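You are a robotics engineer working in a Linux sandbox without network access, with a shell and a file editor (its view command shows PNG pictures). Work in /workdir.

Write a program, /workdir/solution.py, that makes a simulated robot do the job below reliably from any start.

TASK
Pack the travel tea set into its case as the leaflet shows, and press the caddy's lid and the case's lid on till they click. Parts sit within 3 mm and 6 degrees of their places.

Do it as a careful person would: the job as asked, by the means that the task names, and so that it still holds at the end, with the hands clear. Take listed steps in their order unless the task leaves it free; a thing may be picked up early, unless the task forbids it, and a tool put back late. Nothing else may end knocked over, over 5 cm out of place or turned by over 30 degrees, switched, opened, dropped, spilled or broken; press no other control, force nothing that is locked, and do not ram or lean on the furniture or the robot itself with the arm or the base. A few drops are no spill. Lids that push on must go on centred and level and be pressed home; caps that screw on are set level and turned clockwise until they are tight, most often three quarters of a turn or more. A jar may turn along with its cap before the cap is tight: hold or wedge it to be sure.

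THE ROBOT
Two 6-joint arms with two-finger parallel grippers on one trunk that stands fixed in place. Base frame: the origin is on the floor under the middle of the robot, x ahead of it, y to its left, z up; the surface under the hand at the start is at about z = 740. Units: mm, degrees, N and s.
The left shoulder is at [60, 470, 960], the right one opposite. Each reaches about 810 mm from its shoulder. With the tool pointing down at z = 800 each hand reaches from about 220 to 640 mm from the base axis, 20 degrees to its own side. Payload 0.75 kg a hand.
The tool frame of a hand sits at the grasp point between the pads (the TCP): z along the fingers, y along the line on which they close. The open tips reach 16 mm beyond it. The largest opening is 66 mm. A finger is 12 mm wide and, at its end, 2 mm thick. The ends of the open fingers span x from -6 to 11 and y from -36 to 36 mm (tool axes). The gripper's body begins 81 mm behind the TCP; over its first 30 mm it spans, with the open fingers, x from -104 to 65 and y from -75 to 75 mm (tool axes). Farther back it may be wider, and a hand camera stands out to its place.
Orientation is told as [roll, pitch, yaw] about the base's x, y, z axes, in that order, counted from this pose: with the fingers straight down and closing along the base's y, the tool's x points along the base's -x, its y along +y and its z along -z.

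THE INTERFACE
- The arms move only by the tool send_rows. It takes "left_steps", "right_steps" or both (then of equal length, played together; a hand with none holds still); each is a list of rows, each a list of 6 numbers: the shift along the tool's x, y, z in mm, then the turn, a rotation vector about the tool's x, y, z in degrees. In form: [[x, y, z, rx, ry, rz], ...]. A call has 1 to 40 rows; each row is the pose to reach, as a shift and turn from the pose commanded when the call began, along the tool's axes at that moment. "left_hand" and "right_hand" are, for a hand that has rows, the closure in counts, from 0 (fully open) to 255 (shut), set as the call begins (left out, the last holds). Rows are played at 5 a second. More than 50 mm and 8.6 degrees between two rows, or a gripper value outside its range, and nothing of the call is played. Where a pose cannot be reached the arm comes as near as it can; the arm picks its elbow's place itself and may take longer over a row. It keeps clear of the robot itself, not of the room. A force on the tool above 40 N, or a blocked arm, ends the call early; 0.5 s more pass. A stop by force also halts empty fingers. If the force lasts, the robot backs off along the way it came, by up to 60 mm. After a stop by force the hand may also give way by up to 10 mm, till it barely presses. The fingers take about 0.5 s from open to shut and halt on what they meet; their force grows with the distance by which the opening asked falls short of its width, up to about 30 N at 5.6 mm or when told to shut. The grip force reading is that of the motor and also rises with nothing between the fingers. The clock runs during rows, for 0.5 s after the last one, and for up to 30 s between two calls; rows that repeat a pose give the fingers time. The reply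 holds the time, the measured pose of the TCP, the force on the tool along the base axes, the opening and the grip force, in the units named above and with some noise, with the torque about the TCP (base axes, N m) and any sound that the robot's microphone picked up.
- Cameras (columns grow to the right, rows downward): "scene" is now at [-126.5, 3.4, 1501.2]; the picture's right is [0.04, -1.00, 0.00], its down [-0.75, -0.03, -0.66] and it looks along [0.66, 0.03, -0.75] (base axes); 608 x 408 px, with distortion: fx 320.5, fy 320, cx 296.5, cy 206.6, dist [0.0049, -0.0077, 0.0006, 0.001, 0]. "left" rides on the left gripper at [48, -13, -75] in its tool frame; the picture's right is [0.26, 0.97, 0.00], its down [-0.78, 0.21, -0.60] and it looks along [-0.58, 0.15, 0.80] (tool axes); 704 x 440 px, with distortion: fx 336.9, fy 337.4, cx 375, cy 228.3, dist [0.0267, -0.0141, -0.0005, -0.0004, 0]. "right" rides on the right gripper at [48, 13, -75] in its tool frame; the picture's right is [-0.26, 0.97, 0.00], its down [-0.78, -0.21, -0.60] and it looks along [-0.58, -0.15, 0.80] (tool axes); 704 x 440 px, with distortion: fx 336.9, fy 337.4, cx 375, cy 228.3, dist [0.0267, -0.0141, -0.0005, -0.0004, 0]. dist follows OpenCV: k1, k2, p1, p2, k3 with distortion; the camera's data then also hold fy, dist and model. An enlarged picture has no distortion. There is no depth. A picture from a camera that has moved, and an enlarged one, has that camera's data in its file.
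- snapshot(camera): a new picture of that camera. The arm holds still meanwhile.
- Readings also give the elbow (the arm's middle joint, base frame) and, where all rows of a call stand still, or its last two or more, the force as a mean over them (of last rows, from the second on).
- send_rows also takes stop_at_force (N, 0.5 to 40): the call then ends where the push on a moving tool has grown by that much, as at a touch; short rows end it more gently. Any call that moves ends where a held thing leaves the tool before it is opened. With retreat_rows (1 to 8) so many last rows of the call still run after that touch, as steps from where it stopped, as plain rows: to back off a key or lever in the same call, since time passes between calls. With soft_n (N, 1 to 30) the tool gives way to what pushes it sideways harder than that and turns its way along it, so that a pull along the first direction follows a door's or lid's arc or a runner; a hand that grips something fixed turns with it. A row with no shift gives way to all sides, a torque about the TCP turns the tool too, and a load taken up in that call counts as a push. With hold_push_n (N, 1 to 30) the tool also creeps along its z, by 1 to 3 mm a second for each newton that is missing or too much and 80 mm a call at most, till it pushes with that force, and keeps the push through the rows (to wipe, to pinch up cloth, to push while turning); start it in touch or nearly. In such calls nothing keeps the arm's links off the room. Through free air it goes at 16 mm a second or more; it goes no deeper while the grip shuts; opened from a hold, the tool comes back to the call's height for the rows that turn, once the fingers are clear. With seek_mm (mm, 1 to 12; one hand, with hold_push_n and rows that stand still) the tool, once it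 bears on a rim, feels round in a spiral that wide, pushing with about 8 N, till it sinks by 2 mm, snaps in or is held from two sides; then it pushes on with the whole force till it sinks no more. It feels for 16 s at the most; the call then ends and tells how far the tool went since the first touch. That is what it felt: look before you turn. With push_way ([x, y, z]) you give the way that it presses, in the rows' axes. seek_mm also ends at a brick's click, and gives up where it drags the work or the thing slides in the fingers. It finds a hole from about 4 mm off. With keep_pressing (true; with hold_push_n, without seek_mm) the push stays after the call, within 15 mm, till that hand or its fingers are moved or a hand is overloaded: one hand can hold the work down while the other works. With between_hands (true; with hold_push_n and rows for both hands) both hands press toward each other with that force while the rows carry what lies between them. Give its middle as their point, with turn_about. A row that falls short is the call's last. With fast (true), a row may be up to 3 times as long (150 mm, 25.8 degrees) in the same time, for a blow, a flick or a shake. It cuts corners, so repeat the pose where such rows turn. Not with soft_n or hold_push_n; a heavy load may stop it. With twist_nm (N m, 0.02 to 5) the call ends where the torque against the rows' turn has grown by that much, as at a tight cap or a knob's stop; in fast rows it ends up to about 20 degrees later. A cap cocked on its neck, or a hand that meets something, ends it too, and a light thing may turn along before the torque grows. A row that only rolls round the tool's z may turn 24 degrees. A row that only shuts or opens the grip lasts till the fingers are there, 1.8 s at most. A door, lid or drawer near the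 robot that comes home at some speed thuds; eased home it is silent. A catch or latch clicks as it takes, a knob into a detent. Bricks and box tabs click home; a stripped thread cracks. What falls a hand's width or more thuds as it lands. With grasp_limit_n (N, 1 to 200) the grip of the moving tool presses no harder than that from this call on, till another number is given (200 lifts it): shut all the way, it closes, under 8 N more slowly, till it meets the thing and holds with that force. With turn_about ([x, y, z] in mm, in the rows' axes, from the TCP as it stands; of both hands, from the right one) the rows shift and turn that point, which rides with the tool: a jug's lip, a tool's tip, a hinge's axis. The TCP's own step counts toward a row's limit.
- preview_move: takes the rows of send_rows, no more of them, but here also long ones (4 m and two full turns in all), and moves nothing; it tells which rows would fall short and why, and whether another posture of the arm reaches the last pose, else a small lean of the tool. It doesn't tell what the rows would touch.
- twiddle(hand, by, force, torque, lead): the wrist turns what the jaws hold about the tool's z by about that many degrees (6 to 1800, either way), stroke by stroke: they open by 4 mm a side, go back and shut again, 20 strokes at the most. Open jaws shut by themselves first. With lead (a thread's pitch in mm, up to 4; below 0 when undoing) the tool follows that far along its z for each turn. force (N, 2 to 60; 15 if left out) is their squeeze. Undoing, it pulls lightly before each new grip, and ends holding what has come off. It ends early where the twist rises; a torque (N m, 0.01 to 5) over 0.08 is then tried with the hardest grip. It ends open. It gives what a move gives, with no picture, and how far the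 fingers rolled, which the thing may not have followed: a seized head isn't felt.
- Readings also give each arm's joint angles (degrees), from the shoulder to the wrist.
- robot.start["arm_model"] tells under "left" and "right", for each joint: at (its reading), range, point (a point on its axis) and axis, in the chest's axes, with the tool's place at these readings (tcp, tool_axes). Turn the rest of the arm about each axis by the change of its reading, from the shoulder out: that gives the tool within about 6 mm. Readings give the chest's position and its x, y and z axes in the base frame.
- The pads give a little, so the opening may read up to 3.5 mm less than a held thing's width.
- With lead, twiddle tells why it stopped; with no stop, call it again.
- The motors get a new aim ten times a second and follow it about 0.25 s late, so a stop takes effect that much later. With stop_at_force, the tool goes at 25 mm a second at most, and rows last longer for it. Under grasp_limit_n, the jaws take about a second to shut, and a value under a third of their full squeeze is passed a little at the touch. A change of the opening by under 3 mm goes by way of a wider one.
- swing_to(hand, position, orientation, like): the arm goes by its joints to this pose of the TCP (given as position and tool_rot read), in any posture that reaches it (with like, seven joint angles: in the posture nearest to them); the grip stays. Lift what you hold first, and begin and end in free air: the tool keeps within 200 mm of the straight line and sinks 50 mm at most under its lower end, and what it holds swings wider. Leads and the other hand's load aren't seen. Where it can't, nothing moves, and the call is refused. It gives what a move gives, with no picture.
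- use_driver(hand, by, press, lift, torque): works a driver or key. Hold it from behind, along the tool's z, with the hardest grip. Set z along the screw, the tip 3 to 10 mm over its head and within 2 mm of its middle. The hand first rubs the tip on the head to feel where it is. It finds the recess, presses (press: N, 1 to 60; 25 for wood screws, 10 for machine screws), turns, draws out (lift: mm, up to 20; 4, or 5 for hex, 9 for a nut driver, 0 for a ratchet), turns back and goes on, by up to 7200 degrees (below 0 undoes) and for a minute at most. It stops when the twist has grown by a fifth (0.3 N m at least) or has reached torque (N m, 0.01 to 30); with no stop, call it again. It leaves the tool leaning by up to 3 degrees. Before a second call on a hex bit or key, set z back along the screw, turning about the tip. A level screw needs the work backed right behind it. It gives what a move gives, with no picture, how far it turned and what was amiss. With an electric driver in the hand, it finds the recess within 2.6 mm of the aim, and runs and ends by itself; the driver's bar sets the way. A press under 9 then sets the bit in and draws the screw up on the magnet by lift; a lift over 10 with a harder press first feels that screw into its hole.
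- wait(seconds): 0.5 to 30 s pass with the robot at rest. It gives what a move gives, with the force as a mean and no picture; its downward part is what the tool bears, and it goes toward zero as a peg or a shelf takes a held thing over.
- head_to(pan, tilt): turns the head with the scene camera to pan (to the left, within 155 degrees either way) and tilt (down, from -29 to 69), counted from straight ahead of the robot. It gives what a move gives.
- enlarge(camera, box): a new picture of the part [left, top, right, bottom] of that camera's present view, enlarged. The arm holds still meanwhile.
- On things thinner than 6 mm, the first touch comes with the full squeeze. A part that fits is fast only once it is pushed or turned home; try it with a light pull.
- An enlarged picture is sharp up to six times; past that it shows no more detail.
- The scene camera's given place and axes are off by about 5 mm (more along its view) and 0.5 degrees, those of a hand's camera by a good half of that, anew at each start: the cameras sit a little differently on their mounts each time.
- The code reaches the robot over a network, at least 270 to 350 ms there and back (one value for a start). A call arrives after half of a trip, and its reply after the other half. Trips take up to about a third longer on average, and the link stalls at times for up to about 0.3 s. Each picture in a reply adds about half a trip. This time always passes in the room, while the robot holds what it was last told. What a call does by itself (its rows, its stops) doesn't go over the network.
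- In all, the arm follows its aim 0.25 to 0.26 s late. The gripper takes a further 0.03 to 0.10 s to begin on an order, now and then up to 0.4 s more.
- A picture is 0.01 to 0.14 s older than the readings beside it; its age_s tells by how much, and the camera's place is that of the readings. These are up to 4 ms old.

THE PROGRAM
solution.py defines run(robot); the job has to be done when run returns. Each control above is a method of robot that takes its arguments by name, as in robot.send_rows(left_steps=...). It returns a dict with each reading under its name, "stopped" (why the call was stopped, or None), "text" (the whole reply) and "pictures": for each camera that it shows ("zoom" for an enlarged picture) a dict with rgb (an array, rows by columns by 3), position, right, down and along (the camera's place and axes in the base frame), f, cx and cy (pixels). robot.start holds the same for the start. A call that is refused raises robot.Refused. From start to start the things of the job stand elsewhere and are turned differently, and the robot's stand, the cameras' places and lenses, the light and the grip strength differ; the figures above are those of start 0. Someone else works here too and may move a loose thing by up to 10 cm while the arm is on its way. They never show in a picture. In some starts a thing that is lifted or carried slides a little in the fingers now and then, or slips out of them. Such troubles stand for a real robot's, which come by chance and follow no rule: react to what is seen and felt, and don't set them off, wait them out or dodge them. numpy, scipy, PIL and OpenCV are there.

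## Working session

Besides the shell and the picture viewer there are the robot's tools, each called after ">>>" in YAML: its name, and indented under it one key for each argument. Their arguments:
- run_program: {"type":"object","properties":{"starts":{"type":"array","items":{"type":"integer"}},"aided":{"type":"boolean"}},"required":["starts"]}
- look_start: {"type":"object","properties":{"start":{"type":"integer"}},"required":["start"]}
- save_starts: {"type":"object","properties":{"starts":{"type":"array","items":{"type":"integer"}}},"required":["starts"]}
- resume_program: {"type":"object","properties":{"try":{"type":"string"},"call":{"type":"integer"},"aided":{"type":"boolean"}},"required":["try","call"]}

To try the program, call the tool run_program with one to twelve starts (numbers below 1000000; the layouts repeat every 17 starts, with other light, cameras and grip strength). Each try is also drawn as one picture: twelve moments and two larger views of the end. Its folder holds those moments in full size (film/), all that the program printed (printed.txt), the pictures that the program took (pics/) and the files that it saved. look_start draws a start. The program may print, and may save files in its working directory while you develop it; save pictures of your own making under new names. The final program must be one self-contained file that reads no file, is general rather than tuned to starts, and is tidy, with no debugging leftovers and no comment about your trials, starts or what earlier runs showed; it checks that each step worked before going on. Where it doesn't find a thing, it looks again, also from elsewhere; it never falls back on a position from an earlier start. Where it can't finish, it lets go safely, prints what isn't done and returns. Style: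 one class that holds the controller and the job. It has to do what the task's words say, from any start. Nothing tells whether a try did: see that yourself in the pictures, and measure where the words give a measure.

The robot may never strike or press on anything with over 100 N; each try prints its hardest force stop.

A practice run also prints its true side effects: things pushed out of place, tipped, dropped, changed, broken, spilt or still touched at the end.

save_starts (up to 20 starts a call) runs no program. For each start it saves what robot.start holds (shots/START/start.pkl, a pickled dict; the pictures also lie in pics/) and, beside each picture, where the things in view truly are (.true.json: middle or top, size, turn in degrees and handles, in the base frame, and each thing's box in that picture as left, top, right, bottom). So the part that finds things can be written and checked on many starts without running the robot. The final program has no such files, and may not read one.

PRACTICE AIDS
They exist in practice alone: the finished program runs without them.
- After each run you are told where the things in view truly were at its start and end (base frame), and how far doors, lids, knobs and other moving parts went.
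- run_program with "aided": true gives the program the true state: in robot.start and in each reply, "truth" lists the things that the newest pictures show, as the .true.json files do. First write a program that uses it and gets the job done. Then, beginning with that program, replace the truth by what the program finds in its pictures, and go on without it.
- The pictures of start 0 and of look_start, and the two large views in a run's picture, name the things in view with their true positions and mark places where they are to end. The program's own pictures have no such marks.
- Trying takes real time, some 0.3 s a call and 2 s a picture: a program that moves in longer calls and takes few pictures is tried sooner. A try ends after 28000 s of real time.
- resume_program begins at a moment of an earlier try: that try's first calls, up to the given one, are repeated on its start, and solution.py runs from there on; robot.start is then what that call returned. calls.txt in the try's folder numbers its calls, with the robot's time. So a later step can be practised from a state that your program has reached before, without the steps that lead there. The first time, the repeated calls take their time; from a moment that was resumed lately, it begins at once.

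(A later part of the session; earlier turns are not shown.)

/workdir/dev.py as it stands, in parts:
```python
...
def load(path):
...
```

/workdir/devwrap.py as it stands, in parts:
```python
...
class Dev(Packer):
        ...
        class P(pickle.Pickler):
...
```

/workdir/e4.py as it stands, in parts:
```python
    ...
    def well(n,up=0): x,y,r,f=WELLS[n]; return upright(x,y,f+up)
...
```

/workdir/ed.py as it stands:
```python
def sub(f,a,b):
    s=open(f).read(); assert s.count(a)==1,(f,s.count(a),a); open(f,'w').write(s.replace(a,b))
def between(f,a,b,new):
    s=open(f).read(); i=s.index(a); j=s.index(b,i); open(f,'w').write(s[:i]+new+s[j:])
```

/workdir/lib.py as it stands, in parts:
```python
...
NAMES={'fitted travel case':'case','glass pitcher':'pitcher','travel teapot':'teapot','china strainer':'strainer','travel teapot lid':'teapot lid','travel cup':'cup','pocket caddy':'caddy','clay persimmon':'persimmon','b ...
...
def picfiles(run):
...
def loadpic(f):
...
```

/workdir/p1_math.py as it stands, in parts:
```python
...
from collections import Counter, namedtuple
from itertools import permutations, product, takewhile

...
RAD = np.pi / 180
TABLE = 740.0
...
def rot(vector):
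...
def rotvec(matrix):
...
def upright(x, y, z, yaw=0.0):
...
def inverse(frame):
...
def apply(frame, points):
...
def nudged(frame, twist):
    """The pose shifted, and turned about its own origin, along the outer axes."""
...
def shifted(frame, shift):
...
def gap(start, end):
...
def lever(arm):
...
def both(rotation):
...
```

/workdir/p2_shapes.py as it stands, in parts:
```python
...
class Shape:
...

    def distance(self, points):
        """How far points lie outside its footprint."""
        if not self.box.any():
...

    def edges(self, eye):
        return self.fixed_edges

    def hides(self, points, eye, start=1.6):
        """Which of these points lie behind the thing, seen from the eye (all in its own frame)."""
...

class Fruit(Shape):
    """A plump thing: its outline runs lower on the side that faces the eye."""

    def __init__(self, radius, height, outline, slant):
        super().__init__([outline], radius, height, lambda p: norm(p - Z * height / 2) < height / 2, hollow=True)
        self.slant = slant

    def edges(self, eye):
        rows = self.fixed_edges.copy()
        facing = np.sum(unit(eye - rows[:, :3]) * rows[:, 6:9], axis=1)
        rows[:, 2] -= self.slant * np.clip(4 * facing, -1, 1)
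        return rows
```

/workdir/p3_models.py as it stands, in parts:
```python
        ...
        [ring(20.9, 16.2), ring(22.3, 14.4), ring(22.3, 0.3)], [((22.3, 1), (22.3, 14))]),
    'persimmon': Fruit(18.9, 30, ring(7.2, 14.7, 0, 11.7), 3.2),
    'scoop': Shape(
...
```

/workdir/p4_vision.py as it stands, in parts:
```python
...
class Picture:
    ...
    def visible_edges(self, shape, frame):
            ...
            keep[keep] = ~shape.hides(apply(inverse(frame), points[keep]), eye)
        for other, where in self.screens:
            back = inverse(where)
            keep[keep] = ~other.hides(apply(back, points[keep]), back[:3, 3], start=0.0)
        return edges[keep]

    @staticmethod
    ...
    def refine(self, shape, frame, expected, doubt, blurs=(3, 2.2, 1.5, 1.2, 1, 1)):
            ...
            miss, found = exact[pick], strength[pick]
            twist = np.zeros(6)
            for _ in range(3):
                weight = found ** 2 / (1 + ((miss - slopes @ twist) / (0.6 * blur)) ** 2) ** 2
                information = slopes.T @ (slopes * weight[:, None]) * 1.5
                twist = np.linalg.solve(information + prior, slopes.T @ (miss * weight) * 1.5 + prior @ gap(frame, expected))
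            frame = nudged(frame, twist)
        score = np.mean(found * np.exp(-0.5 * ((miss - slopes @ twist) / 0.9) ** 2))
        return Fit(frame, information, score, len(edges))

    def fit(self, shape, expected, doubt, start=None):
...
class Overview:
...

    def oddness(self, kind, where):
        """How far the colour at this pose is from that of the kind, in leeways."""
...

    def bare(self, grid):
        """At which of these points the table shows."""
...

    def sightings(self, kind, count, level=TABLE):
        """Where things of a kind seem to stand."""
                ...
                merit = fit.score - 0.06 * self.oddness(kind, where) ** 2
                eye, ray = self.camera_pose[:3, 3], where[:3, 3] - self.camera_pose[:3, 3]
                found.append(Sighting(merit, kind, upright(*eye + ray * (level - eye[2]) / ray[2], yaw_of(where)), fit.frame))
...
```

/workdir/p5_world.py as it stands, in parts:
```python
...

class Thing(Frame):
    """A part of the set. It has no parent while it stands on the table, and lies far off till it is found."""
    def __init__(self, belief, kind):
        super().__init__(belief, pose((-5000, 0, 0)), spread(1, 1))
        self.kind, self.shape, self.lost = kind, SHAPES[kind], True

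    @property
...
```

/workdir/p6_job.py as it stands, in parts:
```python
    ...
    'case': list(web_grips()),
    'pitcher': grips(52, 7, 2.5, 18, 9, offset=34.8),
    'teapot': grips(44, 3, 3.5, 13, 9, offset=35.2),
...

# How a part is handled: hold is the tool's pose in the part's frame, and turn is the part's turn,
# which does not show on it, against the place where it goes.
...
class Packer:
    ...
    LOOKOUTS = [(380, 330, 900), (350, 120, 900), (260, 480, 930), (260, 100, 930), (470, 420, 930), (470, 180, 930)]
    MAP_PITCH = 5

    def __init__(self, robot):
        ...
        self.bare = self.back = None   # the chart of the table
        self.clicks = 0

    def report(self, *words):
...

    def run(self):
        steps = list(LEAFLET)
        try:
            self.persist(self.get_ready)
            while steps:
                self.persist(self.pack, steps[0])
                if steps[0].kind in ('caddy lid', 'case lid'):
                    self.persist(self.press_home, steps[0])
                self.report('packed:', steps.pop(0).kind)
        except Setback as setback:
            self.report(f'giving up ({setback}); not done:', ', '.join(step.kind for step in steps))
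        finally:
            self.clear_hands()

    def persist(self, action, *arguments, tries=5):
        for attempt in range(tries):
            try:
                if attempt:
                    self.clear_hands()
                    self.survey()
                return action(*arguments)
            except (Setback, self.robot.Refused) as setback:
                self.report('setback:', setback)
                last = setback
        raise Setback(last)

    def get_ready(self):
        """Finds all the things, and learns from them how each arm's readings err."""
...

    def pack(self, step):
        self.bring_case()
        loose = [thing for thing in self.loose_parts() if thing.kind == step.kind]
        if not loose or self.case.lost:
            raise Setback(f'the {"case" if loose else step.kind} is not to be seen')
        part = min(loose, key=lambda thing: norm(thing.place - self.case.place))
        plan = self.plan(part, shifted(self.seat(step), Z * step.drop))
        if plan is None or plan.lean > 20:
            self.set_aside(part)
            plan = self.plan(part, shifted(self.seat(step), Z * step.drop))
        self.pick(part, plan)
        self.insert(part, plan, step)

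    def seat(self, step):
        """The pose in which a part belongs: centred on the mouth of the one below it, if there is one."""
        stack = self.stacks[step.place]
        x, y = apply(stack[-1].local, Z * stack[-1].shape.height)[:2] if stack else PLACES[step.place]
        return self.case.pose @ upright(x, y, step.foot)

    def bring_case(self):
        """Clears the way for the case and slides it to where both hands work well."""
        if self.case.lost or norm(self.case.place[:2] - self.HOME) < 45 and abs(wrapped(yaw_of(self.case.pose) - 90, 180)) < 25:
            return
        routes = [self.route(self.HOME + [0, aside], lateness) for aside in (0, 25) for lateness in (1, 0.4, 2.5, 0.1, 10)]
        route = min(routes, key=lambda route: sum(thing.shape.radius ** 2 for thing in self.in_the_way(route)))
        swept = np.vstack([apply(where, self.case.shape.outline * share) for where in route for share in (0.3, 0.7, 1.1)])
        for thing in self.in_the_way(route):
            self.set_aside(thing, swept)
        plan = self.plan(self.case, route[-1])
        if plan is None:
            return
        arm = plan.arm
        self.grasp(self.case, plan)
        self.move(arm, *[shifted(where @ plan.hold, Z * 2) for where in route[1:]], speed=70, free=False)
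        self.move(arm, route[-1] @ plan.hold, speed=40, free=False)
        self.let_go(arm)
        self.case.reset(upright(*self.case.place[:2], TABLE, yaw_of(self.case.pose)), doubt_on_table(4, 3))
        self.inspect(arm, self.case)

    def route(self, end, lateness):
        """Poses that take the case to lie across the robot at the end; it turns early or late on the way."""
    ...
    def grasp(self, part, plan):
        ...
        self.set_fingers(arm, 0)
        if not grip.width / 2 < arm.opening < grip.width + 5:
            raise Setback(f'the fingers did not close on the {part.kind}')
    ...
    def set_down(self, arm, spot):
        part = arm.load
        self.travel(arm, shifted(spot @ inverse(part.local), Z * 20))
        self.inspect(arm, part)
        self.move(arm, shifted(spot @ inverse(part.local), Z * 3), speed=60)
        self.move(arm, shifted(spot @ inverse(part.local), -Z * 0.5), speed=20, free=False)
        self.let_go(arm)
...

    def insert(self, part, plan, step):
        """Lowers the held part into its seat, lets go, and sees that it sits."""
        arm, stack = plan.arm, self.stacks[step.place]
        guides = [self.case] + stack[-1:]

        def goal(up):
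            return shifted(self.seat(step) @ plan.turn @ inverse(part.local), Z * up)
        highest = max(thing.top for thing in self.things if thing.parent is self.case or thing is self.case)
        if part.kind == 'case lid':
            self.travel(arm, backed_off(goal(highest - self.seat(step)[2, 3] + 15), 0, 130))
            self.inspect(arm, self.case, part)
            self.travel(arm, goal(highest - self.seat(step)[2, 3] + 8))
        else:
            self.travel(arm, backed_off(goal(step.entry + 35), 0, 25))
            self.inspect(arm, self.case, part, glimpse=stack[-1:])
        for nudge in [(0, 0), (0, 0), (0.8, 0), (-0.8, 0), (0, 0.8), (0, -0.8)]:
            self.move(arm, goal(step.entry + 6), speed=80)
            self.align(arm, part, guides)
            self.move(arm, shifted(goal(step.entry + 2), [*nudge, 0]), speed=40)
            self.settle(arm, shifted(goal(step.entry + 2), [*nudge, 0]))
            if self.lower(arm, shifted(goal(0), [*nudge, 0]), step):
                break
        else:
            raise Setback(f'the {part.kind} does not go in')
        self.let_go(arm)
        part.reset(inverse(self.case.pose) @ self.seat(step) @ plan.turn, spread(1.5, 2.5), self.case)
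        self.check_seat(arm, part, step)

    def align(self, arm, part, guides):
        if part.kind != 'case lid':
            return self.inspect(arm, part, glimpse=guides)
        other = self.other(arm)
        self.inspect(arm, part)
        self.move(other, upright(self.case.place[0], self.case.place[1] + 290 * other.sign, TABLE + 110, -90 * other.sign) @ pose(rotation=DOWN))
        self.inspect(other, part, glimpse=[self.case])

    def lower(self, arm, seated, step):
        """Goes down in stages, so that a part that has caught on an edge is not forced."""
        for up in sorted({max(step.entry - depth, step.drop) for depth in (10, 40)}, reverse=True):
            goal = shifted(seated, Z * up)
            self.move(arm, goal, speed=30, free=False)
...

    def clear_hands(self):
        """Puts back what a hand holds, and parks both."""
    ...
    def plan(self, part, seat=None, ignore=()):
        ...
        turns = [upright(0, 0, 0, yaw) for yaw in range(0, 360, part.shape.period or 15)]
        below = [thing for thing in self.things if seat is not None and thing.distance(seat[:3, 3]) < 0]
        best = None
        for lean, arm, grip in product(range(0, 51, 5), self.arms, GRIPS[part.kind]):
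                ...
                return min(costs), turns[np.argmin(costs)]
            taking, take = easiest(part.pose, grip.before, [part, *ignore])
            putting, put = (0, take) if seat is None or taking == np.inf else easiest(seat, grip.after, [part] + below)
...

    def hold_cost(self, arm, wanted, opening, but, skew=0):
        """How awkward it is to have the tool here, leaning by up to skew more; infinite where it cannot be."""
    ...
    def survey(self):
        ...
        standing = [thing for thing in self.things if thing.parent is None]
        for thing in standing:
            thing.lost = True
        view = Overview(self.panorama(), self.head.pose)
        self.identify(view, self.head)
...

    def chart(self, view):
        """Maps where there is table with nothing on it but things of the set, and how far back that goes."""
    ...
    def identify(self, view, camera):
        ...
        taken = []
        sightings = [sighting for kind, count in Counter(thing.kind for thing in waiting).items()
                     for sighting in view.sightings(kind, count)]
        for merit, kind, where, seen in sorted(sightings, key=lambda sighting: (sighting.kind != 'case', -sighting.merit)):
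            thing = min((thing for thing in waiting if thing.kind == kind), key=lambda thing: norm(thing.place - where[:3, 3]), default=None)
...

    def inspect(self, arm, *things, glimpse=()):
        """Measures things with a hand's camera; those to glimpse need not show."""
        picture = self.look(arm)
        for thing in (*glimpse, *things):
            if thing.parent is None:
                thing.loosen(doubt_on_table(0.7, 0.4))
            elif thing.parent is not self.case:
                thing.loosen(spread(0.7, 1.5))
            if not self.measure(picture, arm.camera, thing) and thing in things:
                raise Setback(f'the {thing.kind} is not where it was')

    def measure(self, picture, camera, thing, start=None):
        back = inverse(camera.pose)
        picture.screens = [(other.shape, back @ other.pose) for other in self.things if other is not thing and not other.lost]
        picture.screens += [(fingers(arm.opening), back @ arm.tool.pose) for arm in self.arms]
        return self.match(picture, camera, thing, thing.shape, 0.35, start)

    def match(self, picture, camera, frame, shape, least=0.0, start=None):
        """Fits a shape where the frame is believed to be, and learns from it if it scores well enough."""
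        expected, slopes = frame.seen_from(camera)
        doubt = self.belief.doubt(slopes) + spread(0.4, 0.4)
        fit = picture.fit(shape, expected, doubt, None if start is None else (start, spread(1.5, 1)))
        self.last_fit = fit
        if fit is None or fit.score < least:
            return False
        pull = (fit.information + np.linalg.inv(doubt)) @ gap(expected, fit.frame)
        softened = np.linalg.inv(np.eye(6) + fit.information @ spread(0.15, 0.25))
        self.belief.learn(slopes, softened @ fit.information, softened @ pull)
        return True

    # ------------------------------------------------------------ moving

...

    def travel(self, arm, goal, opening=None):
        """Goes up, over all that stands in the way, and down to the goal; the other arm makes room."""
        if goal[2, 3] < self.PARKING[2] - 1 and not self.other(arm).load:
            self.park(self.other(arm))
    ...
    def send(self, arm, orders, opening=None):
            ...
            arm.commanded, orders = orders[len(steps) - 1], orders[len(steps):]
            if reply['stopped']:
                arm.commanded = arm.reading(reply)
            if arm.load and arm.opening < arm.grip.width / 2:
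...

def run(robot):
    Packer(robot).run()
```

```bash
cd /workdir && python3 - <<'E'
from ed import *
# ---- shapes
sub('p2_shapes.py','''    def hides(self, points, eye, start=1.6):''','''    def marks(self, picture, frame):
        """How far, in mm, marks on the thing are seen from where they should be, and how a twist moves them."""
        return np.zeros(0), np.zeros((0, 6))

    def hides(self, points, eye, start=1.6):''')
between('p2_shapes.py','class Fruit(Shape):','''    def edges(self, eye):
        rows = self.fixed_edges.copy()''','''class Fruit(Shape):
    """A plump thing: its outline runs lower on the side that faces the eye, and its calyx shows how it leans."""
    DISC = np.array([spot for spot in product(range(-16, 17), repeat=2) if np.hypot(*spot) < 16.5])

    def __init__(self, radius, height, outline, slant, calyx):
        super().__init__([outline], radius, height, lambda p: norm(p - Z * height / 2) < height / 2, hollow=True)
        self.slant, self.calyx = slant, calyx

    def marks(self, picture, frame):
        middle, calyx = apply(frame, [Z * self.height / 2, Z * self.calyx])
        across = unit(np.cross(middle, Y))
        axes = np.array([across, np.cross(unit(middle), across)])
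        points = middle + self.DISC @ axes
        red, green, _ = np.log(sample(picture.smooth, picture.pixels(points)) + 5).T
        leaves = points[(red - green < 0.4 * np.percentile(red - green, 70)) & (red < np.percentile(red, 70) - 0.3)]
        leaves = leaves[picture.unscreened(leaves - self.radius * unit(leaves))]
        if not 0.06 < len(leaves) / len(points) < 0.5:
            return super().marks(picture, frame)
        return axes @ (unit(leaves.mean(axis=0)) * norm(calyx) - calyx), axes @ lever(calyx - frame[:3, 3])[:3]

''')
sub('p3_models.py',"Fruit(18.9, 30, ring(7.2, 14.7, 0, 11.7), 3.2)","Fruit(18.9, 30, ring(7.2, 14.7, 0, 11.7), slant=3.2, calyx=28.1)")
# ---- vision
sub('p4_vision.py','''        for other, where in self.screens:
            back = inverse(where)
            keep[keep] = ~other.hides(apply(back, points[keep]), back[:3, 3], start=0.0)
        return edges[keep]
''','''        return edges[keep][self.unscreened(points[keep])]

    def unscreened(self, points):
        keep = np.ones(len(points), bool)
        for other, where in self.screens:
            back = inverse(where)
            keep[keep] = ~other.hides(apply(back, points[keep]), back[:3, 3], start=0.0)
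        return keep
''')
sub('p4_vision.py','''            twist = np.zeros(6)
            for _ in range(3):
                weight = found ** 2 / (1 + ((miss - slopes @ twist) / (0.6 * blur)) ** 2) ** 2
                information = slopes.T @ (slopes * weight[:, None]) * 1.5
                twist = np.linalg.solve(information + prior, slopes.T @ (miss * weight) * 1.5 + prior @ gap(frame, expected))
            frame = nudged(frame, twist)
        score = np.mean(found * np.exp(-0.5 * ((miss - slopes @ twist) / 0.9) ** 2))
        return Fit(frame, information, score, len(edges))
''','''            mark_miss, mark_slopes = [part / (0.4 + norm(frame[:3, 3]) / 500) for part in shape.marks(self, frame)]
            pull = mark_slopes.T @ mark_miss + prior @ gap(frame, expected)
            twist = np.zeros(6)
            for _ in range(3):
                weight = 1.5 * found ** 2 / (1 + ((miss - slopes @ twist) / (0.6 * blur)) ** 2) ** 2
                information = slopes.T @ (slopes * weight[:, None]) + mark_slopes.T @ mark_slopes
                twist = np.linalg.solve(information + prior, slopes.T @ (miss * weight) + pull)
            frame = nudged(frame, twist)
        score = np.mean(found * np.exp(-0.5 * ((miss - slopes @ twist) / 0.9) ** 2))
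        return Fit(frame, information, score * np.exp(-0.5 * (norm(mark_miss - mark_slopes @ twist) / 4) ** 2), len(edges))
''')
# ---- world
sub('p5_world.py','''    def distance(self, points):
        return self.shape.distance(''','''    def drift(self):
        """How far it may have moved between two looks: as a rule, and by mishap."""
        if self.parent is None:
            return doubt_on_table(0.7, 0.4), doubt_on_table(6, 3)
        if isinstance(self.parent, Thing):
            return spread(0.1, 0.1), spread((3, 3, 4), (7, 7, 2))
        about_tips = lever(self.local[:3, 3])
        return spread(0.7, 1.5), about_tips @ spread((3, 0.7, 4), (2, 8, 2)) @ about_tips.T

    def distance(self, points):
        return self.shape.distance(''')
E
cat > t5.py <<'E'
# narrow against wide fits on logged looks
from lib import *
import sys
out=[]
for r in sys.argv[1:]:
    PF=dict(zip(*picfiles(r))); C={c[0]:c for c in pickle.load(open(f'runs/{r}/calls.pkl','rb'))}; t0=time.time(); m=0
    for l in pickle.load(open(f'runs/{r}/log.pkl','rb')):
        if l['n'] not in PF or 'zoom' in PF[l['n']] or l['n']<21 or l['n']>520 or l['fit'] is None: continue
        side=C[l['n']][2]['camera']; held=C[l['n']][4][side=='right'][1]; back=inverse(l['cam']); P=loadpic(PF[l['n']])
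        S=pickle.load(open(sorted(glob.glob(f'runs/{r}/state_14*'))[0],'rb')) if 0 else None
        arm=Arm(Belief(),side,pickle.load(open('shots/0/start.pkl','rb'))); tool=inverse(arm.camera.local)
        P.screens=[(SHAPES[k],back@p) for k,p in l['screens']]+[(fingers(C[l['n']][3][side+'_gripper_width']),tool)]
        e=back@l['before']; kind=l['kind']
        if held==kind and norm(e[:3,3]-tool[:3,3])<100:
            L=both(tool)@lever((inverse(tool)@e)[:3,3]); n=spread(.9,1.8); w=L@spread((3,.7,4),(2,8,2))@L.T; st='held'
        elif l['before'][2,3]<743: n=both(back)@spread((1,1,.6),(.4,.4,.6))@both(back).T; w=both(back)@doubt_on_table(6,3)@both(back).T; st='table'
        elif not held: n=spread(1.5,2.5); w=both(back)@spread((3,3,4),(7,7,2))@both(back).T; st='seated'
        else: continue
        a=P.fit(SHAPES[kind],e,n); b=P.fit(SHAPES[kind],e,n+w); m+=1
        if a and b:
            out.append((st,b.score-a.score))
            d=gap(a.frame,b.frame); tl=np.arccos(min(1,a.frame[:3,2]@b.frame[:3,2]))/RAD
            if b.score-a.score>.035 or kind=='persimmon' and st!='table' and '18' in r[4:]: print(r[-2:],l['n'],st,kind,f'{a.score:.2f}>{b.score:.2f} d{norm(d[:3]):.1f} turn{tl:.0f} tilts {tilt_of(l["cam"]@a.frame):.0f} {tilt_of(l["cam"]@b.frame):.0f}',[t['tilt'] for t in C[l['n']][3]['truth'] if NAMES.get(t['name'])==kind][:3])
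    print(r,m,'fits',round(time.time()-t0),'s')
for st in('held','table','seated'): print(st,np.percentile([d for s,d in out if s==st],[5,50,90,97]))
E
export OMP_NUM_THREADS=1; python3 t5.py 018_start17 018_start18 > /tmp/a.txt 2>&1 & python3 t5.py 018_start20 018_start25 > /tmp/b.txt 2>&1; wait; cat /tmp/a.txt /tmp/b.txt
```

```text
Traceback (most recent call last):
  File "/workdir/t5.py", line 12, in <module>
    P.screens=[(SHAPES[k],back@p) for k,p in l['screens']]+[(fingers(C[l['n']][3][side+'_gripper_width']),tool)]
                                                                     ~~~~~~~~~~~~^^^^^^^^^^^^^^^^^^^^^^^
KeyError: 'right_gripper_width'
Traceback (most recent call last):
  File "/workdir/t5.py", line 12, in <module>
    P.screens=[(SHAPES[k],back@p) for k,p in l['screens']]+[(fingers(C[l['n']][3][side+'_gripper_width']),tool)]
                                                                     ~~~~~~~~~~~~^^^^^^^^^^^^^^^^^^^^^^^
KeyError: 'right_gripper_width'
```

```bash
cd /workdir && sed -i "s/C\[l\['n'\]\]\[3\]\[side+'_gripper_width'\]/[C[k][3][side+'_gripper_width'] for k in range(l['n']-5,l['n']) if side+'_gripper_width' in C[k][3]][-1]/" t5.py; export OMP_NUM_THREADS=1; python3 t5.py 018_start17 018_start18 > /tmp/a.txt 2>&1 & python3 t5.py 018_start20 018_start25 > /tmp/b.txt 2>&1; wait; cat /tmp/a.txt /tmp/b.txt
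```

```text
17 282 held cup 0.52>0.62 d1.8 turn1 tilts 1 0 [1, 0, 0]
17 284 held cup 0.53>0.61 d2.3 turn1 tilts 1 0 [1, 0, 0]
17 377 held cup 0.62>0.68 d1.0 turn1 tilts 1 0 [0, 0, 0]
17 405 held cup 0.49>0.56 d2.4 turn1 tilts 0 1 [0, 0, 0]
17 444 seated caddy 0.51>0.55 d5.5 turn8 tilts 1 7 [0]
018_start17 151 fits 25 s
18 22 table pitcher 0.16>0.63 d11.9 turn0 tilts 0 0 [0]
18 36 held pitcher 0.65>0.70 d1.8 turn1 tilts 1 1 [1]
18 326 held cup 0.62>0.66 d2.8 turn0 tilts 1 1 [0, 0, 0]
18 354 held cup 0.69>0.78 d6.7 turn4 tilts 1 3 [0, 0, 0]
18 468 held persimmon 0.63>0.62 d0.3 turn1 tilts 1 2 [0]
18 470 held persimmon 0.52>0.51 d1.0 turn1 tilts 0 1 [1]
18 472 held persimmon 0.09>0.55 d6.7 turn20 tilts 6 26 [31]
18 483 seated persimmon 0.19>0.67 d6.4 turn12 tilts 5 17 [21]
018_start18 154 fits 30 s
held [-0.    0.    0.03  0.08]
table [-0.    0.    0.    0.01]
seated [-0.    0.    0.01  0.11]
20 116 held pitcher 0.48>0.52 d2.5 turn2 tilts 1 3 [1]
20 271 held cup 0.63>0.67 d2.9 turn0 tilts 1 0 [0, 0, 0]
20 297 held cup 0.55>0.65 d2.9 turn0 tilts 0 0 [0, 0, 0]
20 360 held cup 0.56>0.65 d2.9 turn0 tilts 0 1 [0, 0, 0]
20 390 held cup 0.56>0.69 d1.5 turn1 tilts 1 0 [0, 0, 0]
20 422 held caddy 0.38>0.56 d4.9 turn0 tilts 2 1 [1]
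018_start20 147 fits 25 s
25 55 held cup 0.54>0.59 d0.9 turn2 tilts 1 1 [0, 0, 0]
25 95 held pitcher 0.56>0.60 d1.9 turn1 tilts 1 0 [0]
25 120 table case 0.42>0.47 d0.6 turn0 tilts 0 0 [0]
25 262 seated cup 0.66>0.70 d0.5 turn2 tilts 2 0 [0, 0, 0]
25 277 held cup 0.63>0.67 d0.9 turn1 tilts 1 1 [0, 0, 0]
25 279 held cup 0.63>0.67 d2.0 turn2 tilts 2 0 [0, 0, 0]
25 304 held cup 0.59>0.64 d2.6 turn0 tilts 0 0 [0, 0, 0]
25 306 held cup 0.60>0.64 d1.2 turn1 tilts 2 2 [1, 0, 0]
25 334 held cup 0.69>0.75 d0.9 turn2 tilts 0 1 [0, 1, 0]
25 478 table case lid 0.55>0.70 d4.3 turn0 tilts 0 0 [0]
018_start25 154 fits 32 s
held [-0.01  0.    0.04  0.09]
table [-0.    0.    0.    0.02]
seated [-0.    0.    0.01  0.02]
```

```bash
cd /workdir && python3 - <<'E'
from ed import *
F='p6_job.py'
between(F,"    'pitcher': grips(52","# How a part is handled",'''    'pitcher': grips(50, 10, 2.5, 18, 9, offset=34.8),
    'teapot': grips(40, 4, 7.5, 20, 13, offset=33.2),
    'strainer': grips(29, 7, 7.3, 20, 12, offset=28.9),
    'teapot lid': grips(24, 6, 15, 36, 26),
    'cup': grips(29, 8, 52, 66, 59),
    'caddy': grips(42, 7, 44, 62, 50),
    'caddy lid': grips(10, 5.5, 46, 62, 54),
    'scoop': grips(14, 4.5, 2.5, 13, 8, offset=9.75),
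    'persimmon': grips(12, 3, 38, 56, 43),
    'case lid': grips(86, 13, 16, 44, 36),
}
EMPTY = 0.9                                         # the opening below which nothing is held
WEIGHTS = {'case': 3.0, 'case lid': 3.8}            # N that the arm bears; the other parts hardly count
SKEWS = {'case': 10, 'case lid': 13, 'scoop': 13}   # how far askew the fingers may take these, to reach them

# Where a part goes, the height of its foot in the case, how far above that seat it first meets what
# takes it in, how far above the seat it is let go, and how closely it follows the part below it.
Step = namedtuple('Step', 'kind place foot entry drop follow', defaults=[0])
PLACES = {**{name: well[:2] for name, well in WELLS.items()}, 'slot': SLOT[:2], 'top': (0, 0)}
LEAFLET = [
    Step('pitcher', 'pot', 8, 30, 0.5),
    Step('teapot', 'pot', 27, 36, 1, follow=0.6),
    Step('strainer', 'pot', 38, 29, 13.5, follow=0.7),
    Step('teapot lid', 'pot', 62, 10, 0.5, follow=0.6),
    *[Step('cup', well, 14.5 + 9.7 * layer, 23.5, 4.5) for layer in range(3) for well in ('cups 1', 'cups 2')],
    Step('caddy', 'caddy', 8, 30, 0.5),
    Step('caddy lid', 'caddy', 59, 7, 0, follow=1),
    Step('scoop', 'slot', 31, 7, 0.5),
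    Step('persimmon', 'persimmon', 24, 14, 6.5),
    Step('case lid', 'top', 30, 8, 0),
]
SNAP_LIDS = ('caddy lid', 'case lid')

''')
sub(F,"    MAP_PITCH = 5\n","""    WATCH_POSTS = [(-122, 20, -8), (-75, 15, -3), (-100, 20, -6), (-135, 15, -8), (-60, 15, 0)]   # bearing, lean, turn
    NUDGES = [(0, 0), (0, 0), (1, 0), (-1, 0), (0, 1), (0, -1)]
    MAP_PITCH = 5
""")
sub(F,"        self.clicks = 0\n","        self.in_work = None            # the part of the present step, once it is chosen\n")
between(F,"    def run(self):","    def get_ready",'''    def run(self):
        steps = list(LEAFLET)
        try:
            self.persist(self.get_ready)
            while steps:
                self.persist(self.pack, steps[0])
                self.report('packed:', steps.pop(0).kind)
        except Setback as setback:
            self.report(f'giving up ({setback}); not done:', ', '.join(step.kind for step in steps))
        finally:
            with suppress(Setback):
                self.persist(self.clear_hands, tries=3)

    def persist(self, action, *arguments, tries=8):
        for attempt in range(tries):
            try:
                if attempt:
                    self.clear_hands()
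                    self.survey()
                return action(*arguments)
            except (Setback, self.robot.Refused) as setback:
                self.report('setback:', setback)
                last = setback
        raise Setback(last)

''')
between(F,"    def pack(self, step):","    def bring_case",'''    def pack(self, step):
        """Puts the next part in its seat, unless an earlier attempt has left it there."""
        self.bring_case()
        part = self.choose(step)
        if part.parent is not self.case or not self.sits(part, step):
            plan = self.plan(part, shifted(self.seat(step), Z * step.drop))
            if plan is None or plan.lean > 20:
                self.set_aside(part)
                plan = self.plan(part, shifted(self.seat(step), Z * step.drop))
            self.pick(part, plan)
            self.insert(part, plan, step)
        if part.kind in SNAP_LIDS and not part.snapped:
            self.press_home(part)
        self.stacks[step.place].append(part)
        self.in_work = None

    def choose(self, step):
        """The part for a step: the one in work, looked for in the case if it is not on the table, or the nearest."""
        if self.case.lost:
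            raise Setback('the case is not to be seen')
        if self.in_work and (self.in_work.lost or self.in_work.parent is self.case):
            self.search_case(self.in_work, step)
            if not self.in_work.lost:
                return self.in_work
        loose = [thing for thing in self.loose_parts() if thing.kind == step.kind]
        if not loose:
            raise Setback(f'the {step.kind} is not to be seen')
        self.in_work = min(loose, key=lambda thing: norm(thing.place - self.case.place))
        return self.in_work

    def seat(self, step):
        """The pose in which a part belongs."""
        spot = np.array(PLACES[step.place], float)
        for below in self.stacks[step.place][-1:]:
            spot += step.follow * (apply(below.local, Z * below.shape.height)[:2] - spot)
        return self.case.pose @ upright(*spot, step.foot)

    def sits(self, part, step, above=0.0):
        """Whether a part lies level in its seat, or at most so far above it."""
        off, tilt = gap(self.seat(step), part.pose), tilt_of(part.pose)
        self.report('  sits', part.kind, off[:3], round(tilt, 1))
        return norm(off[:2]) < 2.8 and tilt < 5 and -4 < off[2] < above + 4 - tilt * RAD * part.shape.radius / 2

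''')
sub(F,"        if not grip.width / 2 < arm.opening < grip.width + 5:","        if arm.opening < EMPTY or abs(arm.opening - grip.width) > 7:")
between(F,"    def insert(self, part, plan, step):","    def clear_hands",'''    def insert(self, part, plan, step):
        """Lowers the held part into its seat, lets go, and sees that it sits."""
        arm = plan.arm

        def goal(up, nudge=(0, 0)):
            return shifted(self.seat(step) @ plan.turn @ inverse(part.local), [*nudge, up])
        if part.kind == 'case lid':
            self.take_watch(self.other(arm))
            self.travel(arm, goal(70), alone=False)
            self.inspect(arm, part)
        else:
            self.travel(arm, backed_off(goal(step.entry + 35), 0, 25))
            self.inspect(arm, self.case, part, glimpse=self.stacks[step.place][-1:])
        for nudge in self.NUDGES:
            self.move(arm, goal(step.entry + 6), speed=60)
            self.look_over(arm, part, step)
            if self.hold_cost(arm, goal(step.drop), plan.grip.width, [part] + self.below(self.seat(step)), skew=5) == np.inf:
                raise Setback(f'the {part.kind} hangs askew in the fingers')
            self.move(arm, goal(step.entry + 2, nudge), speed=40)
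            self.settle(arm, goal(step.entry + 2, nudge))
            self.lower(arm, goal(0, nudge), step)
            self.look_over(arm, part, step)
            if part.snapped or self.sits(part, step, step.drop):
                break
        else:
            raise Setback(f'the {part.kind} does not go in')
        self.let_go(arm)
        part.reset(inverse(self.case.pose) @ self.seat(step) @ plan.turn, spread(1.5, 2.5), self.case)
        self.inspect(arm, part, glimpse=[self.case])
        if not part.snapped and not self.sits(part, step):
            raise Setback(f'the {part.kind} does not sit right')

    def take_watch(self, arm):
        """Sets a hand low beside the case, from where it sees how the lid comes down."""
        posts = []
        for bearing, lean, turn in self.WATCH_POSTS:
            place = upright(*self.case.place, bearing * arm.sign) @ pose((-260, 0, 70))
            posts.append(place @ pose(rotation=rot(Z * turn * arm.sign) @ rot(-Y * lean) @ DOWN))
        self.travel(arm, max(posts, key=lambda post: post[0, 3] > 260 and arm.reaches(post)), opening=FULL_OPENING)
        self.inspect(arm, self.case)

    def look_over(self, arm, part, step):
        """Measures a held part against what is to take it in. The case's lid hides that from its own hand."""
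        if part.kind != 'case lid':
            return self.inspect(arm, part, glimpse=[self.case] + self.stacks[step.place][-1:])
        self.inspect(arm, part)
        watcher = self.other(arm)
        picture = self.look(watcher)
        for thing in (self.case, part):
            self.measure(picture, watcher.camera, thing)

    def lower(self, arm, seated, step):
        """Goes down in stages, so that a part that has caught on an edge is not forced."""
        for up in sorted({max(step.entry - depth, step.drop) for depth in (10, 40)}, reverse=True):
            goal = shifted(seated, Z * up)
            self.move(arm, goal, speed=30, free=False)
            self.report('  lower', up, gap(goal, arm.tool.pose))
            if arm.tool.place[2] - goal[2, 3] > 6:
                break
        if arm.tool.place[2] - goal[2, 3] > 3 and up == step.drop:
            self.press(arm, arm.tool.pose, 4)
        self.case.loosen(doubt_on_table(0.5, 0.3))

    def press(self, arm, tool, force):
        """Bears straight down on what the tool touches at this pose."""
        joints = arm.joints_for(shifted(tool, -Z * 2))
        ways = np.sign(joints - arm.joints_for(tool)) * [0, 1, 1, 0, 0, 0]
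        reply = self.send(arm, [arm.order_for(joints, ways, Z * (force - less)) for less in (3, 1, 0, 0)])
        self.report('  press', force, gap(tool, arm.tool.pose), reply[arm.side + '_wrist_force'])

    def press_home(self, lid):
        """Presses a lid with the shut fingers, harder and harder, till it clicks."""
        top = upright(*apply(lid.pose, Z * lid.shape.height), yaw_of(lid.pose)) @ pose(rotation=DOWN)
        arm, tool = min(((arm, top @ upright(0, 0, 0, yaw)) for arm in self.arms for yaw in range(0, 360, 90)),
                        key=lambda choice: self.hold_cost(*choice, 0, [lid], skew=30))
        self.travel(arm, backed_off(tool, 50, 25), opening=FULL_OPENING)
        self.inspect(arm, lid)
        tool = arm.eased(pose(apply(lid.pose, Z * lid.shape.height), tool[:3, :3]))
        self.move(arm, shifted(tool, Z * 4), speed=60, opening=0)
        self.settle(arm, shifted(tool, Z * 4), 0.7)
        self.move(arm, shifted(tool, -Z), speed=20, free=False)
        touch = arm.tool.pose
        for force in (8, 14, 19, 23, 27):
            if not lid.snapped:
                self.press(arm, touch, force)
        self.move(arm, shifted(tool, Z * 20), backed_off(tool, 50, 25), speed=60, free=False)
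        if not lid.snapped:
            raise Setback(f'the {lid.kind} did not click')

''')
sub(F,'''        below = [thing for thing in self.things if seat is not None and thing.distance(seat[:3, 3]) < 0]
''','''        below = [] if seat is None else self.below(seat)
''')
sub(F,'''            taking, take = easiest(part.pose, grip.before, [part, *ignore])''','''            taking, take = easiest(part.pose, grip.before, [*self.below(part.pose), *ignore])''')
sub(F,'''    def hold_cost(self''','''    def below(self, where):
        return [thing for thing in self.things if thing.distance(where[:3, 3]) < 0]

    def hold_cost(self''')
# ---- seeing
sub(F,'''        for thing in standing:
            thing.lost = True
''','''        for thing in standing:
            thing.lost = not any(part.kind == 'case lid' for part in self.contents(thing))
''')
sub(F,'''    def chart(self, view):''','''    def contents(self, holder):
        return [thing for thing in self.things if thing.parent is holder]

    def search_case(self, part, step):
        """Looks for a part where it was left in the case, at its seat, and on the foam."""
        for arm in self.arms:
            places = [part.pose] if part.parent is self.case else []
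            self.travel(arm, arm.eased(backed_off(pose(self.seat(step)[:3, 3], DOWN), part.shape.height + 70, 30)), opening=FULL_OPENING)
            picture = self.look(arm)
            part.ride_on(None)
            part.lost = True
            self.measure(picture, arm.camera, self.case)
            view = Overview(picture, arm.camera.pose, self.table_shade)
            places += [self.seat(step)] + [sighting.pose for sighting in view.sightings(part.kind, 1, TABLE + FOAM_TOP)]
            for place in places:
                part.reset(inverse(self.case.pose) @ place, spread(3, 4), self.case)
                if self.measure(picture, arm.camera, part, mishap=part.drift()[1]) and part.local[2, 3] > step.foot - 4:
                    part.lost = False
                    return
            part.reset(NOWHERE, spread(1, 1))

    def chart(self, view):''')
sub(F,'''        sightings = [sighting for kind, count in Counter(thing.kind for thing in waiting).items()
                     for sighting in view.sightings(kind, count)]
''','''        sightings = [sighting for kind, count in Counter(thing.kind for thing in waiting).items()
                     for sighting in view.sightings(kind, count, contents=self.contents(self.case) if kind == 'case' else ())]
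''')
between(F,"    def inspect(self, arm","        pull = (fit.information",'''    def inspect(self, arm, *things, glimpse=()):
        """Measures things with a hand's camera; those to glimpse need not show."""
        picture = self.look(arm)
        for thing in (*glimpse, *things):
            usual, mishap = thing.drift()
            thing.loosen(usual)
            if not self.measure(picture, arm.camera, thing, mishap=mishap if thing in things else None) and thing in things:
                raise Setback(f'the {thing.kind} is not where it was')

    def measure(self, picture, camera, thing, **hints):
        back = inverse(camera.pose)
        picture.screens = [(other.shape, back @ other.pose) for other in self.things if other is not thing and not other.lost]
        picture.screens += [(fingers(arm.opening), back @ arm.tool.pose) for arm in self.arms]
        return self.match(picture, camera, thing, thing.shape, 0.35, **hints)

    def match(self, picture, camera, frame, shape, least=0.0, start=None, mishap=None):
        """Fits a shape where the frame is believed to be, or as far off as a mishap takes it, and learns from that."""
        expected, slopes = frame.seen_from(camera)
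        doubt = self.belief.doubt(slopes) + spread(0.4, 0.4)
        fit = picture.fit(shape, expected, doubt, None if start is None else (start, spread(1.5, 1)))
        if mishap is not None:
            wider = doubt + slopes[:, frame.slots] @ mishap @ slopes[:, frame.slots].T
            farther = picture.fit(shape, expected, wider)
            if farther and farther.score > max(fit.score if fit else 0, least) + 0.09:
                self.report('  MOVED', gap(expected, farther.frame), fit and fit.score, farther.score)
                frame.loosen(mishap)
                fit, doubt = farther, wider
        self.last_fit = fit
        if fit is None or fit.score < least:
            return False
''')
sub(F,'''    def travel(self, arm, goal, opening=None):
        """Goes up, over all that stands in the way, and down to the goal; the other arm makes room."""
        if goal[2, 3] < self.PARKING[2] - 1 and not self.other(arm).load:''','''    def travel(self, arm, goal, opening=None, alone=True):
        """Goes up, over all that stands in the way, and down to the goal; as a rule the other arm makes room."""
        if alone and goal[2, 3] < self.PARKING[2] - 1 and not self.other(arm).load:''')
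between(F,"            if reply['stopped']:\n                arm.commanded","def run(robot)",'''            short = any('out of reach' in key for key in reply)
            if reply['stopped'] or short:
                arm.commanded = arm.reading(reply)
            if arm.load and (arm.opening < EMPTY or 'left the tool' in str(reply['stopped'])):
                part, arm.load, arm.borne = arm.load, None, 0.0
                part.reset(upright(*part.place[:2], TABLE, yaw_of(part.pose)), doubt_on_table(40, 20))
                raise Setback(f'the {part.kind} slipped out of the fingers')
            if reply['stopped'] or short:
                raise Setback(reply['stopped'] or f'the {arm.side} arm fell short')
        return reply

    def call(self, control, **arguments):
        reply = getattr(self.robot, control)(**arguments)
        for arm in self.arms:
            before = arm.joints
            arm.note(reply)
            arm.tool.loosen(spread(0.2, 0.06) * min(norm(arm.joints - before) / 40, 1))
        if self.in_work and self.in_work.kind in SNAP_LIDS and 'snap' in str(reply.get('heard')):
            self.in_work.snapped = True
        return reply


''')
sub('p1_math.py',"from itertools import","from contextlib import suppress\nfrom itertools import")
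sub('p5_world.py',"""        super().__init__(belief, pose((-5000, 0, 0)), spread(1, 1))
        self.kind, self.shape, self.lost = kind, SHAPES[kind], True
""","""        super().__init__(belief, NOWHERE, spread(1, 1))
        self.kind, self.shape = kind, SHAPES[kind]
        self.lost, self.snapped = True, False
""")
sub('p5_world.py',"class Thing(Frame):","NOWHERE = pose((-5000, 0, 0))\n\n\nclass Thing(Frame):")
E
grep -n "heard" runs/018_start18/calls.txt | head -3; python3 -c "
import pickle,glob
for f in sorted(glob.glob('/workdir/runs/0[12]*/calls.pkl')):
  print(f,[(c[0],c[3]['heard']) for c in pickle.load(open(f,'rb')) if c[3].get('heard')])
"
```

```text
/workdir/runs/018_start17/calls.pkl [(479, 'snap')]
/workdir/runs/018_start18/calls.pkl [(423, 'snap')]
/workdir/runs/018_start20/calls.pkl [(469, 'snap')]
/workdir/runs/018_start25/calls.pkl [(402, 'snap')]
/workdir/runs/019_start17/calls.pkl []
/workdir/runs/020_start17/calls.pkl []
/workdir/runs/021_start18/calls.pkl []
/workdir/runs/022_start18/calls.pkl [(538, 'snap')]
```

```bash
cd /workdir && python3 - <<'E'
from ed import *
F='p6_job.py'
sub(F,"""            if arm.load and (arm.opening < EMPTY or 'left the tool' in str(reply['stopped'])):""","""            if arm.load and arm.opening < EMPTY:""")
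sub(F,"""            self.travel(arm, arm.eased(backed_off(pose(self.seat(step)[:3, 3], DOWN), part.shape.height + 70, 30)), opening=FULL_OPENING)
""","""            self.travel(arm, pose((*self.seat(step)[:2, 3], TABLE + 160), DOWN), opening=FULL_OPENING)
""")
sub(F,"Overview(picture, arm.camera.pose, self.table_shade)","Overview(picture, arm.camera.pose)")
sub(F,"""            if self.hold_cost(arm, goal(step.drop), plan.grip.width, [part] + self.below(self.seat(step)), skew=5) == np.inf:
""","""            if (norm(rotvec(part.local @ plan.hold)) > 8
                    and self.hold_cost(arm, goal(step.drop), plan.grip.width, self.below(self.seat(step)), skew=5) == np.inf):
""")
sub(F,"""        self.travel(arm, shifted(spot @ inverse(part.local), Z * 20))
        self.inspect(arm, part)
""","""        self.travel(arm, shifted(spot @ inverse(part.local), Z * 20))
        with suppress(Setback):
            self.inspect(arm, part)
""")
V='p4_vision.py'
between(V,"    def oddness(self","    def bare(",'''    def oddness(self, kind, where, contents=()):
        """How far the colour at this pose is from that of the kind, in leeways."""
        spots, shade, leeway = COLOURS[kind]
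        self.picture.screens = [(part.shape, self.back @ where @ part.local) for part in contents]
        spots = apply(where, spots)[self.picture.unscreened(apply(self.back @ where, spots))]
        return norm((np.median(self.shades(spots), axis=0) - self.table - shade) / leeway) if len(spots) else np.inf

''')
between(V,"    def sightings(self","                eye, ray =",'''    def sightings(self, kind, count, level=TABLE, contents=()):
        """Where things of a kind seem to stand. A filled case shows too little to tell its ends apart."""
        places, found = self.candidates(kind, level), []
        if contents:
            places = [where @ upright(0, 0, 0, 180 * (where[:, 0] @ contents[0].parent.pose[:, 0] < 0)) for where in places]
        doubt = both(self.back) @ spread((4, 4, 6), (2, 2, 4)) @ both(self.back).T
        for where in islice((where for where in places if self.oddness(kind, where, contents) < 3.5), count + 3):
            fit = self.picture.fit(SHAPES[kind], self.back @ where, doubt)
            if fit:
                where = self.camera_pose @ fit.frame
                merit = fit.score - 0.06 * self.oddness(kind, where, contents) ** 2
''')
sub('p1_math.py',"from itertools import permutations","from itertools import islice, permutations")
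E
cat > t6.py <<'E'
from lib import *
class T: pass
for r in ['018_start17','018_start18','018_start20','018_start25']:
    PF=dict(zip(*picfiles(r))); L=pickle.load(open(f'runs/{r}/log.pkl','rb')); C={c[0]:c for c in pickle.load(open(f'runs/{r}/calls.pkl','rb'))}
    Zs=[n for n in PF if 'zoom' in PF[n]]; groups=[Zs[i:i+6] for i in range(6,len(Zs),6)]
    for g in groups[:3]:
        tiles=[]
        for n in g: d=json.load(open(PF[n][:-4]+'.json')); d['rgb']=cv2.imread(PF[n])[:,:,::-1].copy(); tiles.append(d)
        P=stitched(tiles); l=[l for l in L if l['n']==g[-1]][0]; last=[x for x in L if x['kind']=='case' and x['n']<g[0]][-1]
        case=T(); case.pose=last['before']; cont=[]
        for k,p in [x for x in L if x['n']<g[0]][-1]['screens']:
            q=inverse(case.pose)@p
            if k not in('case','case lid') and SHAPES['case'].distance(q[:3,3])<0: t=T(); t.shape=SHAPES[k]; t.local=q; t.parent=case; cont.append(t)
        V=Overview(P,l['cam']); t0=time.time()
        print(r,g[0],len(cont),[(round(s.merit,2),gap(case.pose,s.pose)[[0,1,5]].round()) for s in V.sightings('case',1,contents=cont)],round(time.time()-t0,1))
E
python3 t6.py
```

```text
018_start17 333 7 [(np.float64(0.71), array([-1., -1., -0.])), (np.float64(0.24), array([ -0., -59.,  -2.])), (np.float64(0.03), array([43.,  0., 18.])), (np.float64(-0.07), array([-25., -42.,  90.]))] 1.4
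018_start17 570 14 [(np.float64(0.46), array([-1., -1., -0.])), (np.float64(0.17), array([ 42., -41., -90.])), (np.float64(-0.0), array([ 17., -87.,  12.])), (np.float64(-0.67), array([-120.,  125.,  -10.]))] 1.6
018_start17 620 14 [(np.float64(0.46), array([-0., -0.,  0.])), (np.float64(0.18), array([ 45., -39., -90.])), (np.float64(-1.65), array([  2., -91.,   1.])), (np.float64(-0.71), array([-120.,  127.,  -10.]))] 1.3
018_start18 516 14 [(np.float64(0.54), array([-1., -1.,  0.])), (np.float64(-0.35), array([-0., 81.,  0.])), (np.float64(0.15), array([ -0., -60.,   1.])), (np.float64(-0.21), array([-104.,   36.,  -88.]))] 1.2
018_start18 552 14 [(np.float64(0.54), array([-0.,  0.,  0.])), (np.float64(0.11), array([ 0., 78.,  1.])), (np.float64(0.17), array([  0., -58.,   1.])), (np.float64(-0.22), array([-103.,   38.,  -88.]))] 1.1
018_start18 586 14 [(np.float64(0.55), array([0., 0., 0.])), (np.float64(-2.77), array([ 0., 87., -2.])), (np.float64(0.17), array([  1., -58.,   1.])), (np.float64(-0.24), array([ 313., -477.,  -90.]))] 1.3
018_start20 78 0 [(np.float64(0.84), array([ 0.,  0., -0.])), (np.float64(0.24), array([ 40., -41., -90.])), (np.float64(0.23), array([-49.,   1.,  -0.])), (np.float64(0.25), array([ -2., -83., 180.]))] 1.3
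018_start20 145 1 [(np.float64(0.83), array([-0.,  0., -0.])), (np.float64(0.1), array([ 33., -40.,  90.])), (np.float64(0.11), array([  1., -79.,  -0.])), (np.float64(0.32), array([  0., -60.,  -0.]))] 1.2
018_start20 557 14 [(np.float64(0.58), array([-1., -2., -0.])), (np.float64(0.49), array([-0., -2., -0.])), (np.float64(-0.26), array([-26., -53., -81.])), (np.float64(0.03), array([ 16., -86.,  10.]))] 1.3
018_start25 482 14 [(np.float64(0.49), array([-2., -1.,  0.])), (np.float64(0.02), array([-3., 74.,  1.])), (np.float64(-0.08), array([-6., 40., 90.])), (np.float64(0.2), array([ -7., -54.,  -1.]))] 1.2
018_start25 513 14 [(np.float64(0.46), array([1., 0., 0.])), (np.float64(0.03), array([-1., 75.,  1.])), (np.float64(-0.47), array([-9., 40., 90.])), (np.float64(0.22), array([ -4., -53.,  -1.]))] 1.6
018_start25 544 14 [(np.float64(0.46), array([ 1., -0.,  0.])), (np.float64(0.05), array([-1., 75.,  1.])), (np.float64(-0.14), array([-4., 41., 90.])), (np.float64(0.23), array([ -4., -53.,  -1.]))] 1.3
```

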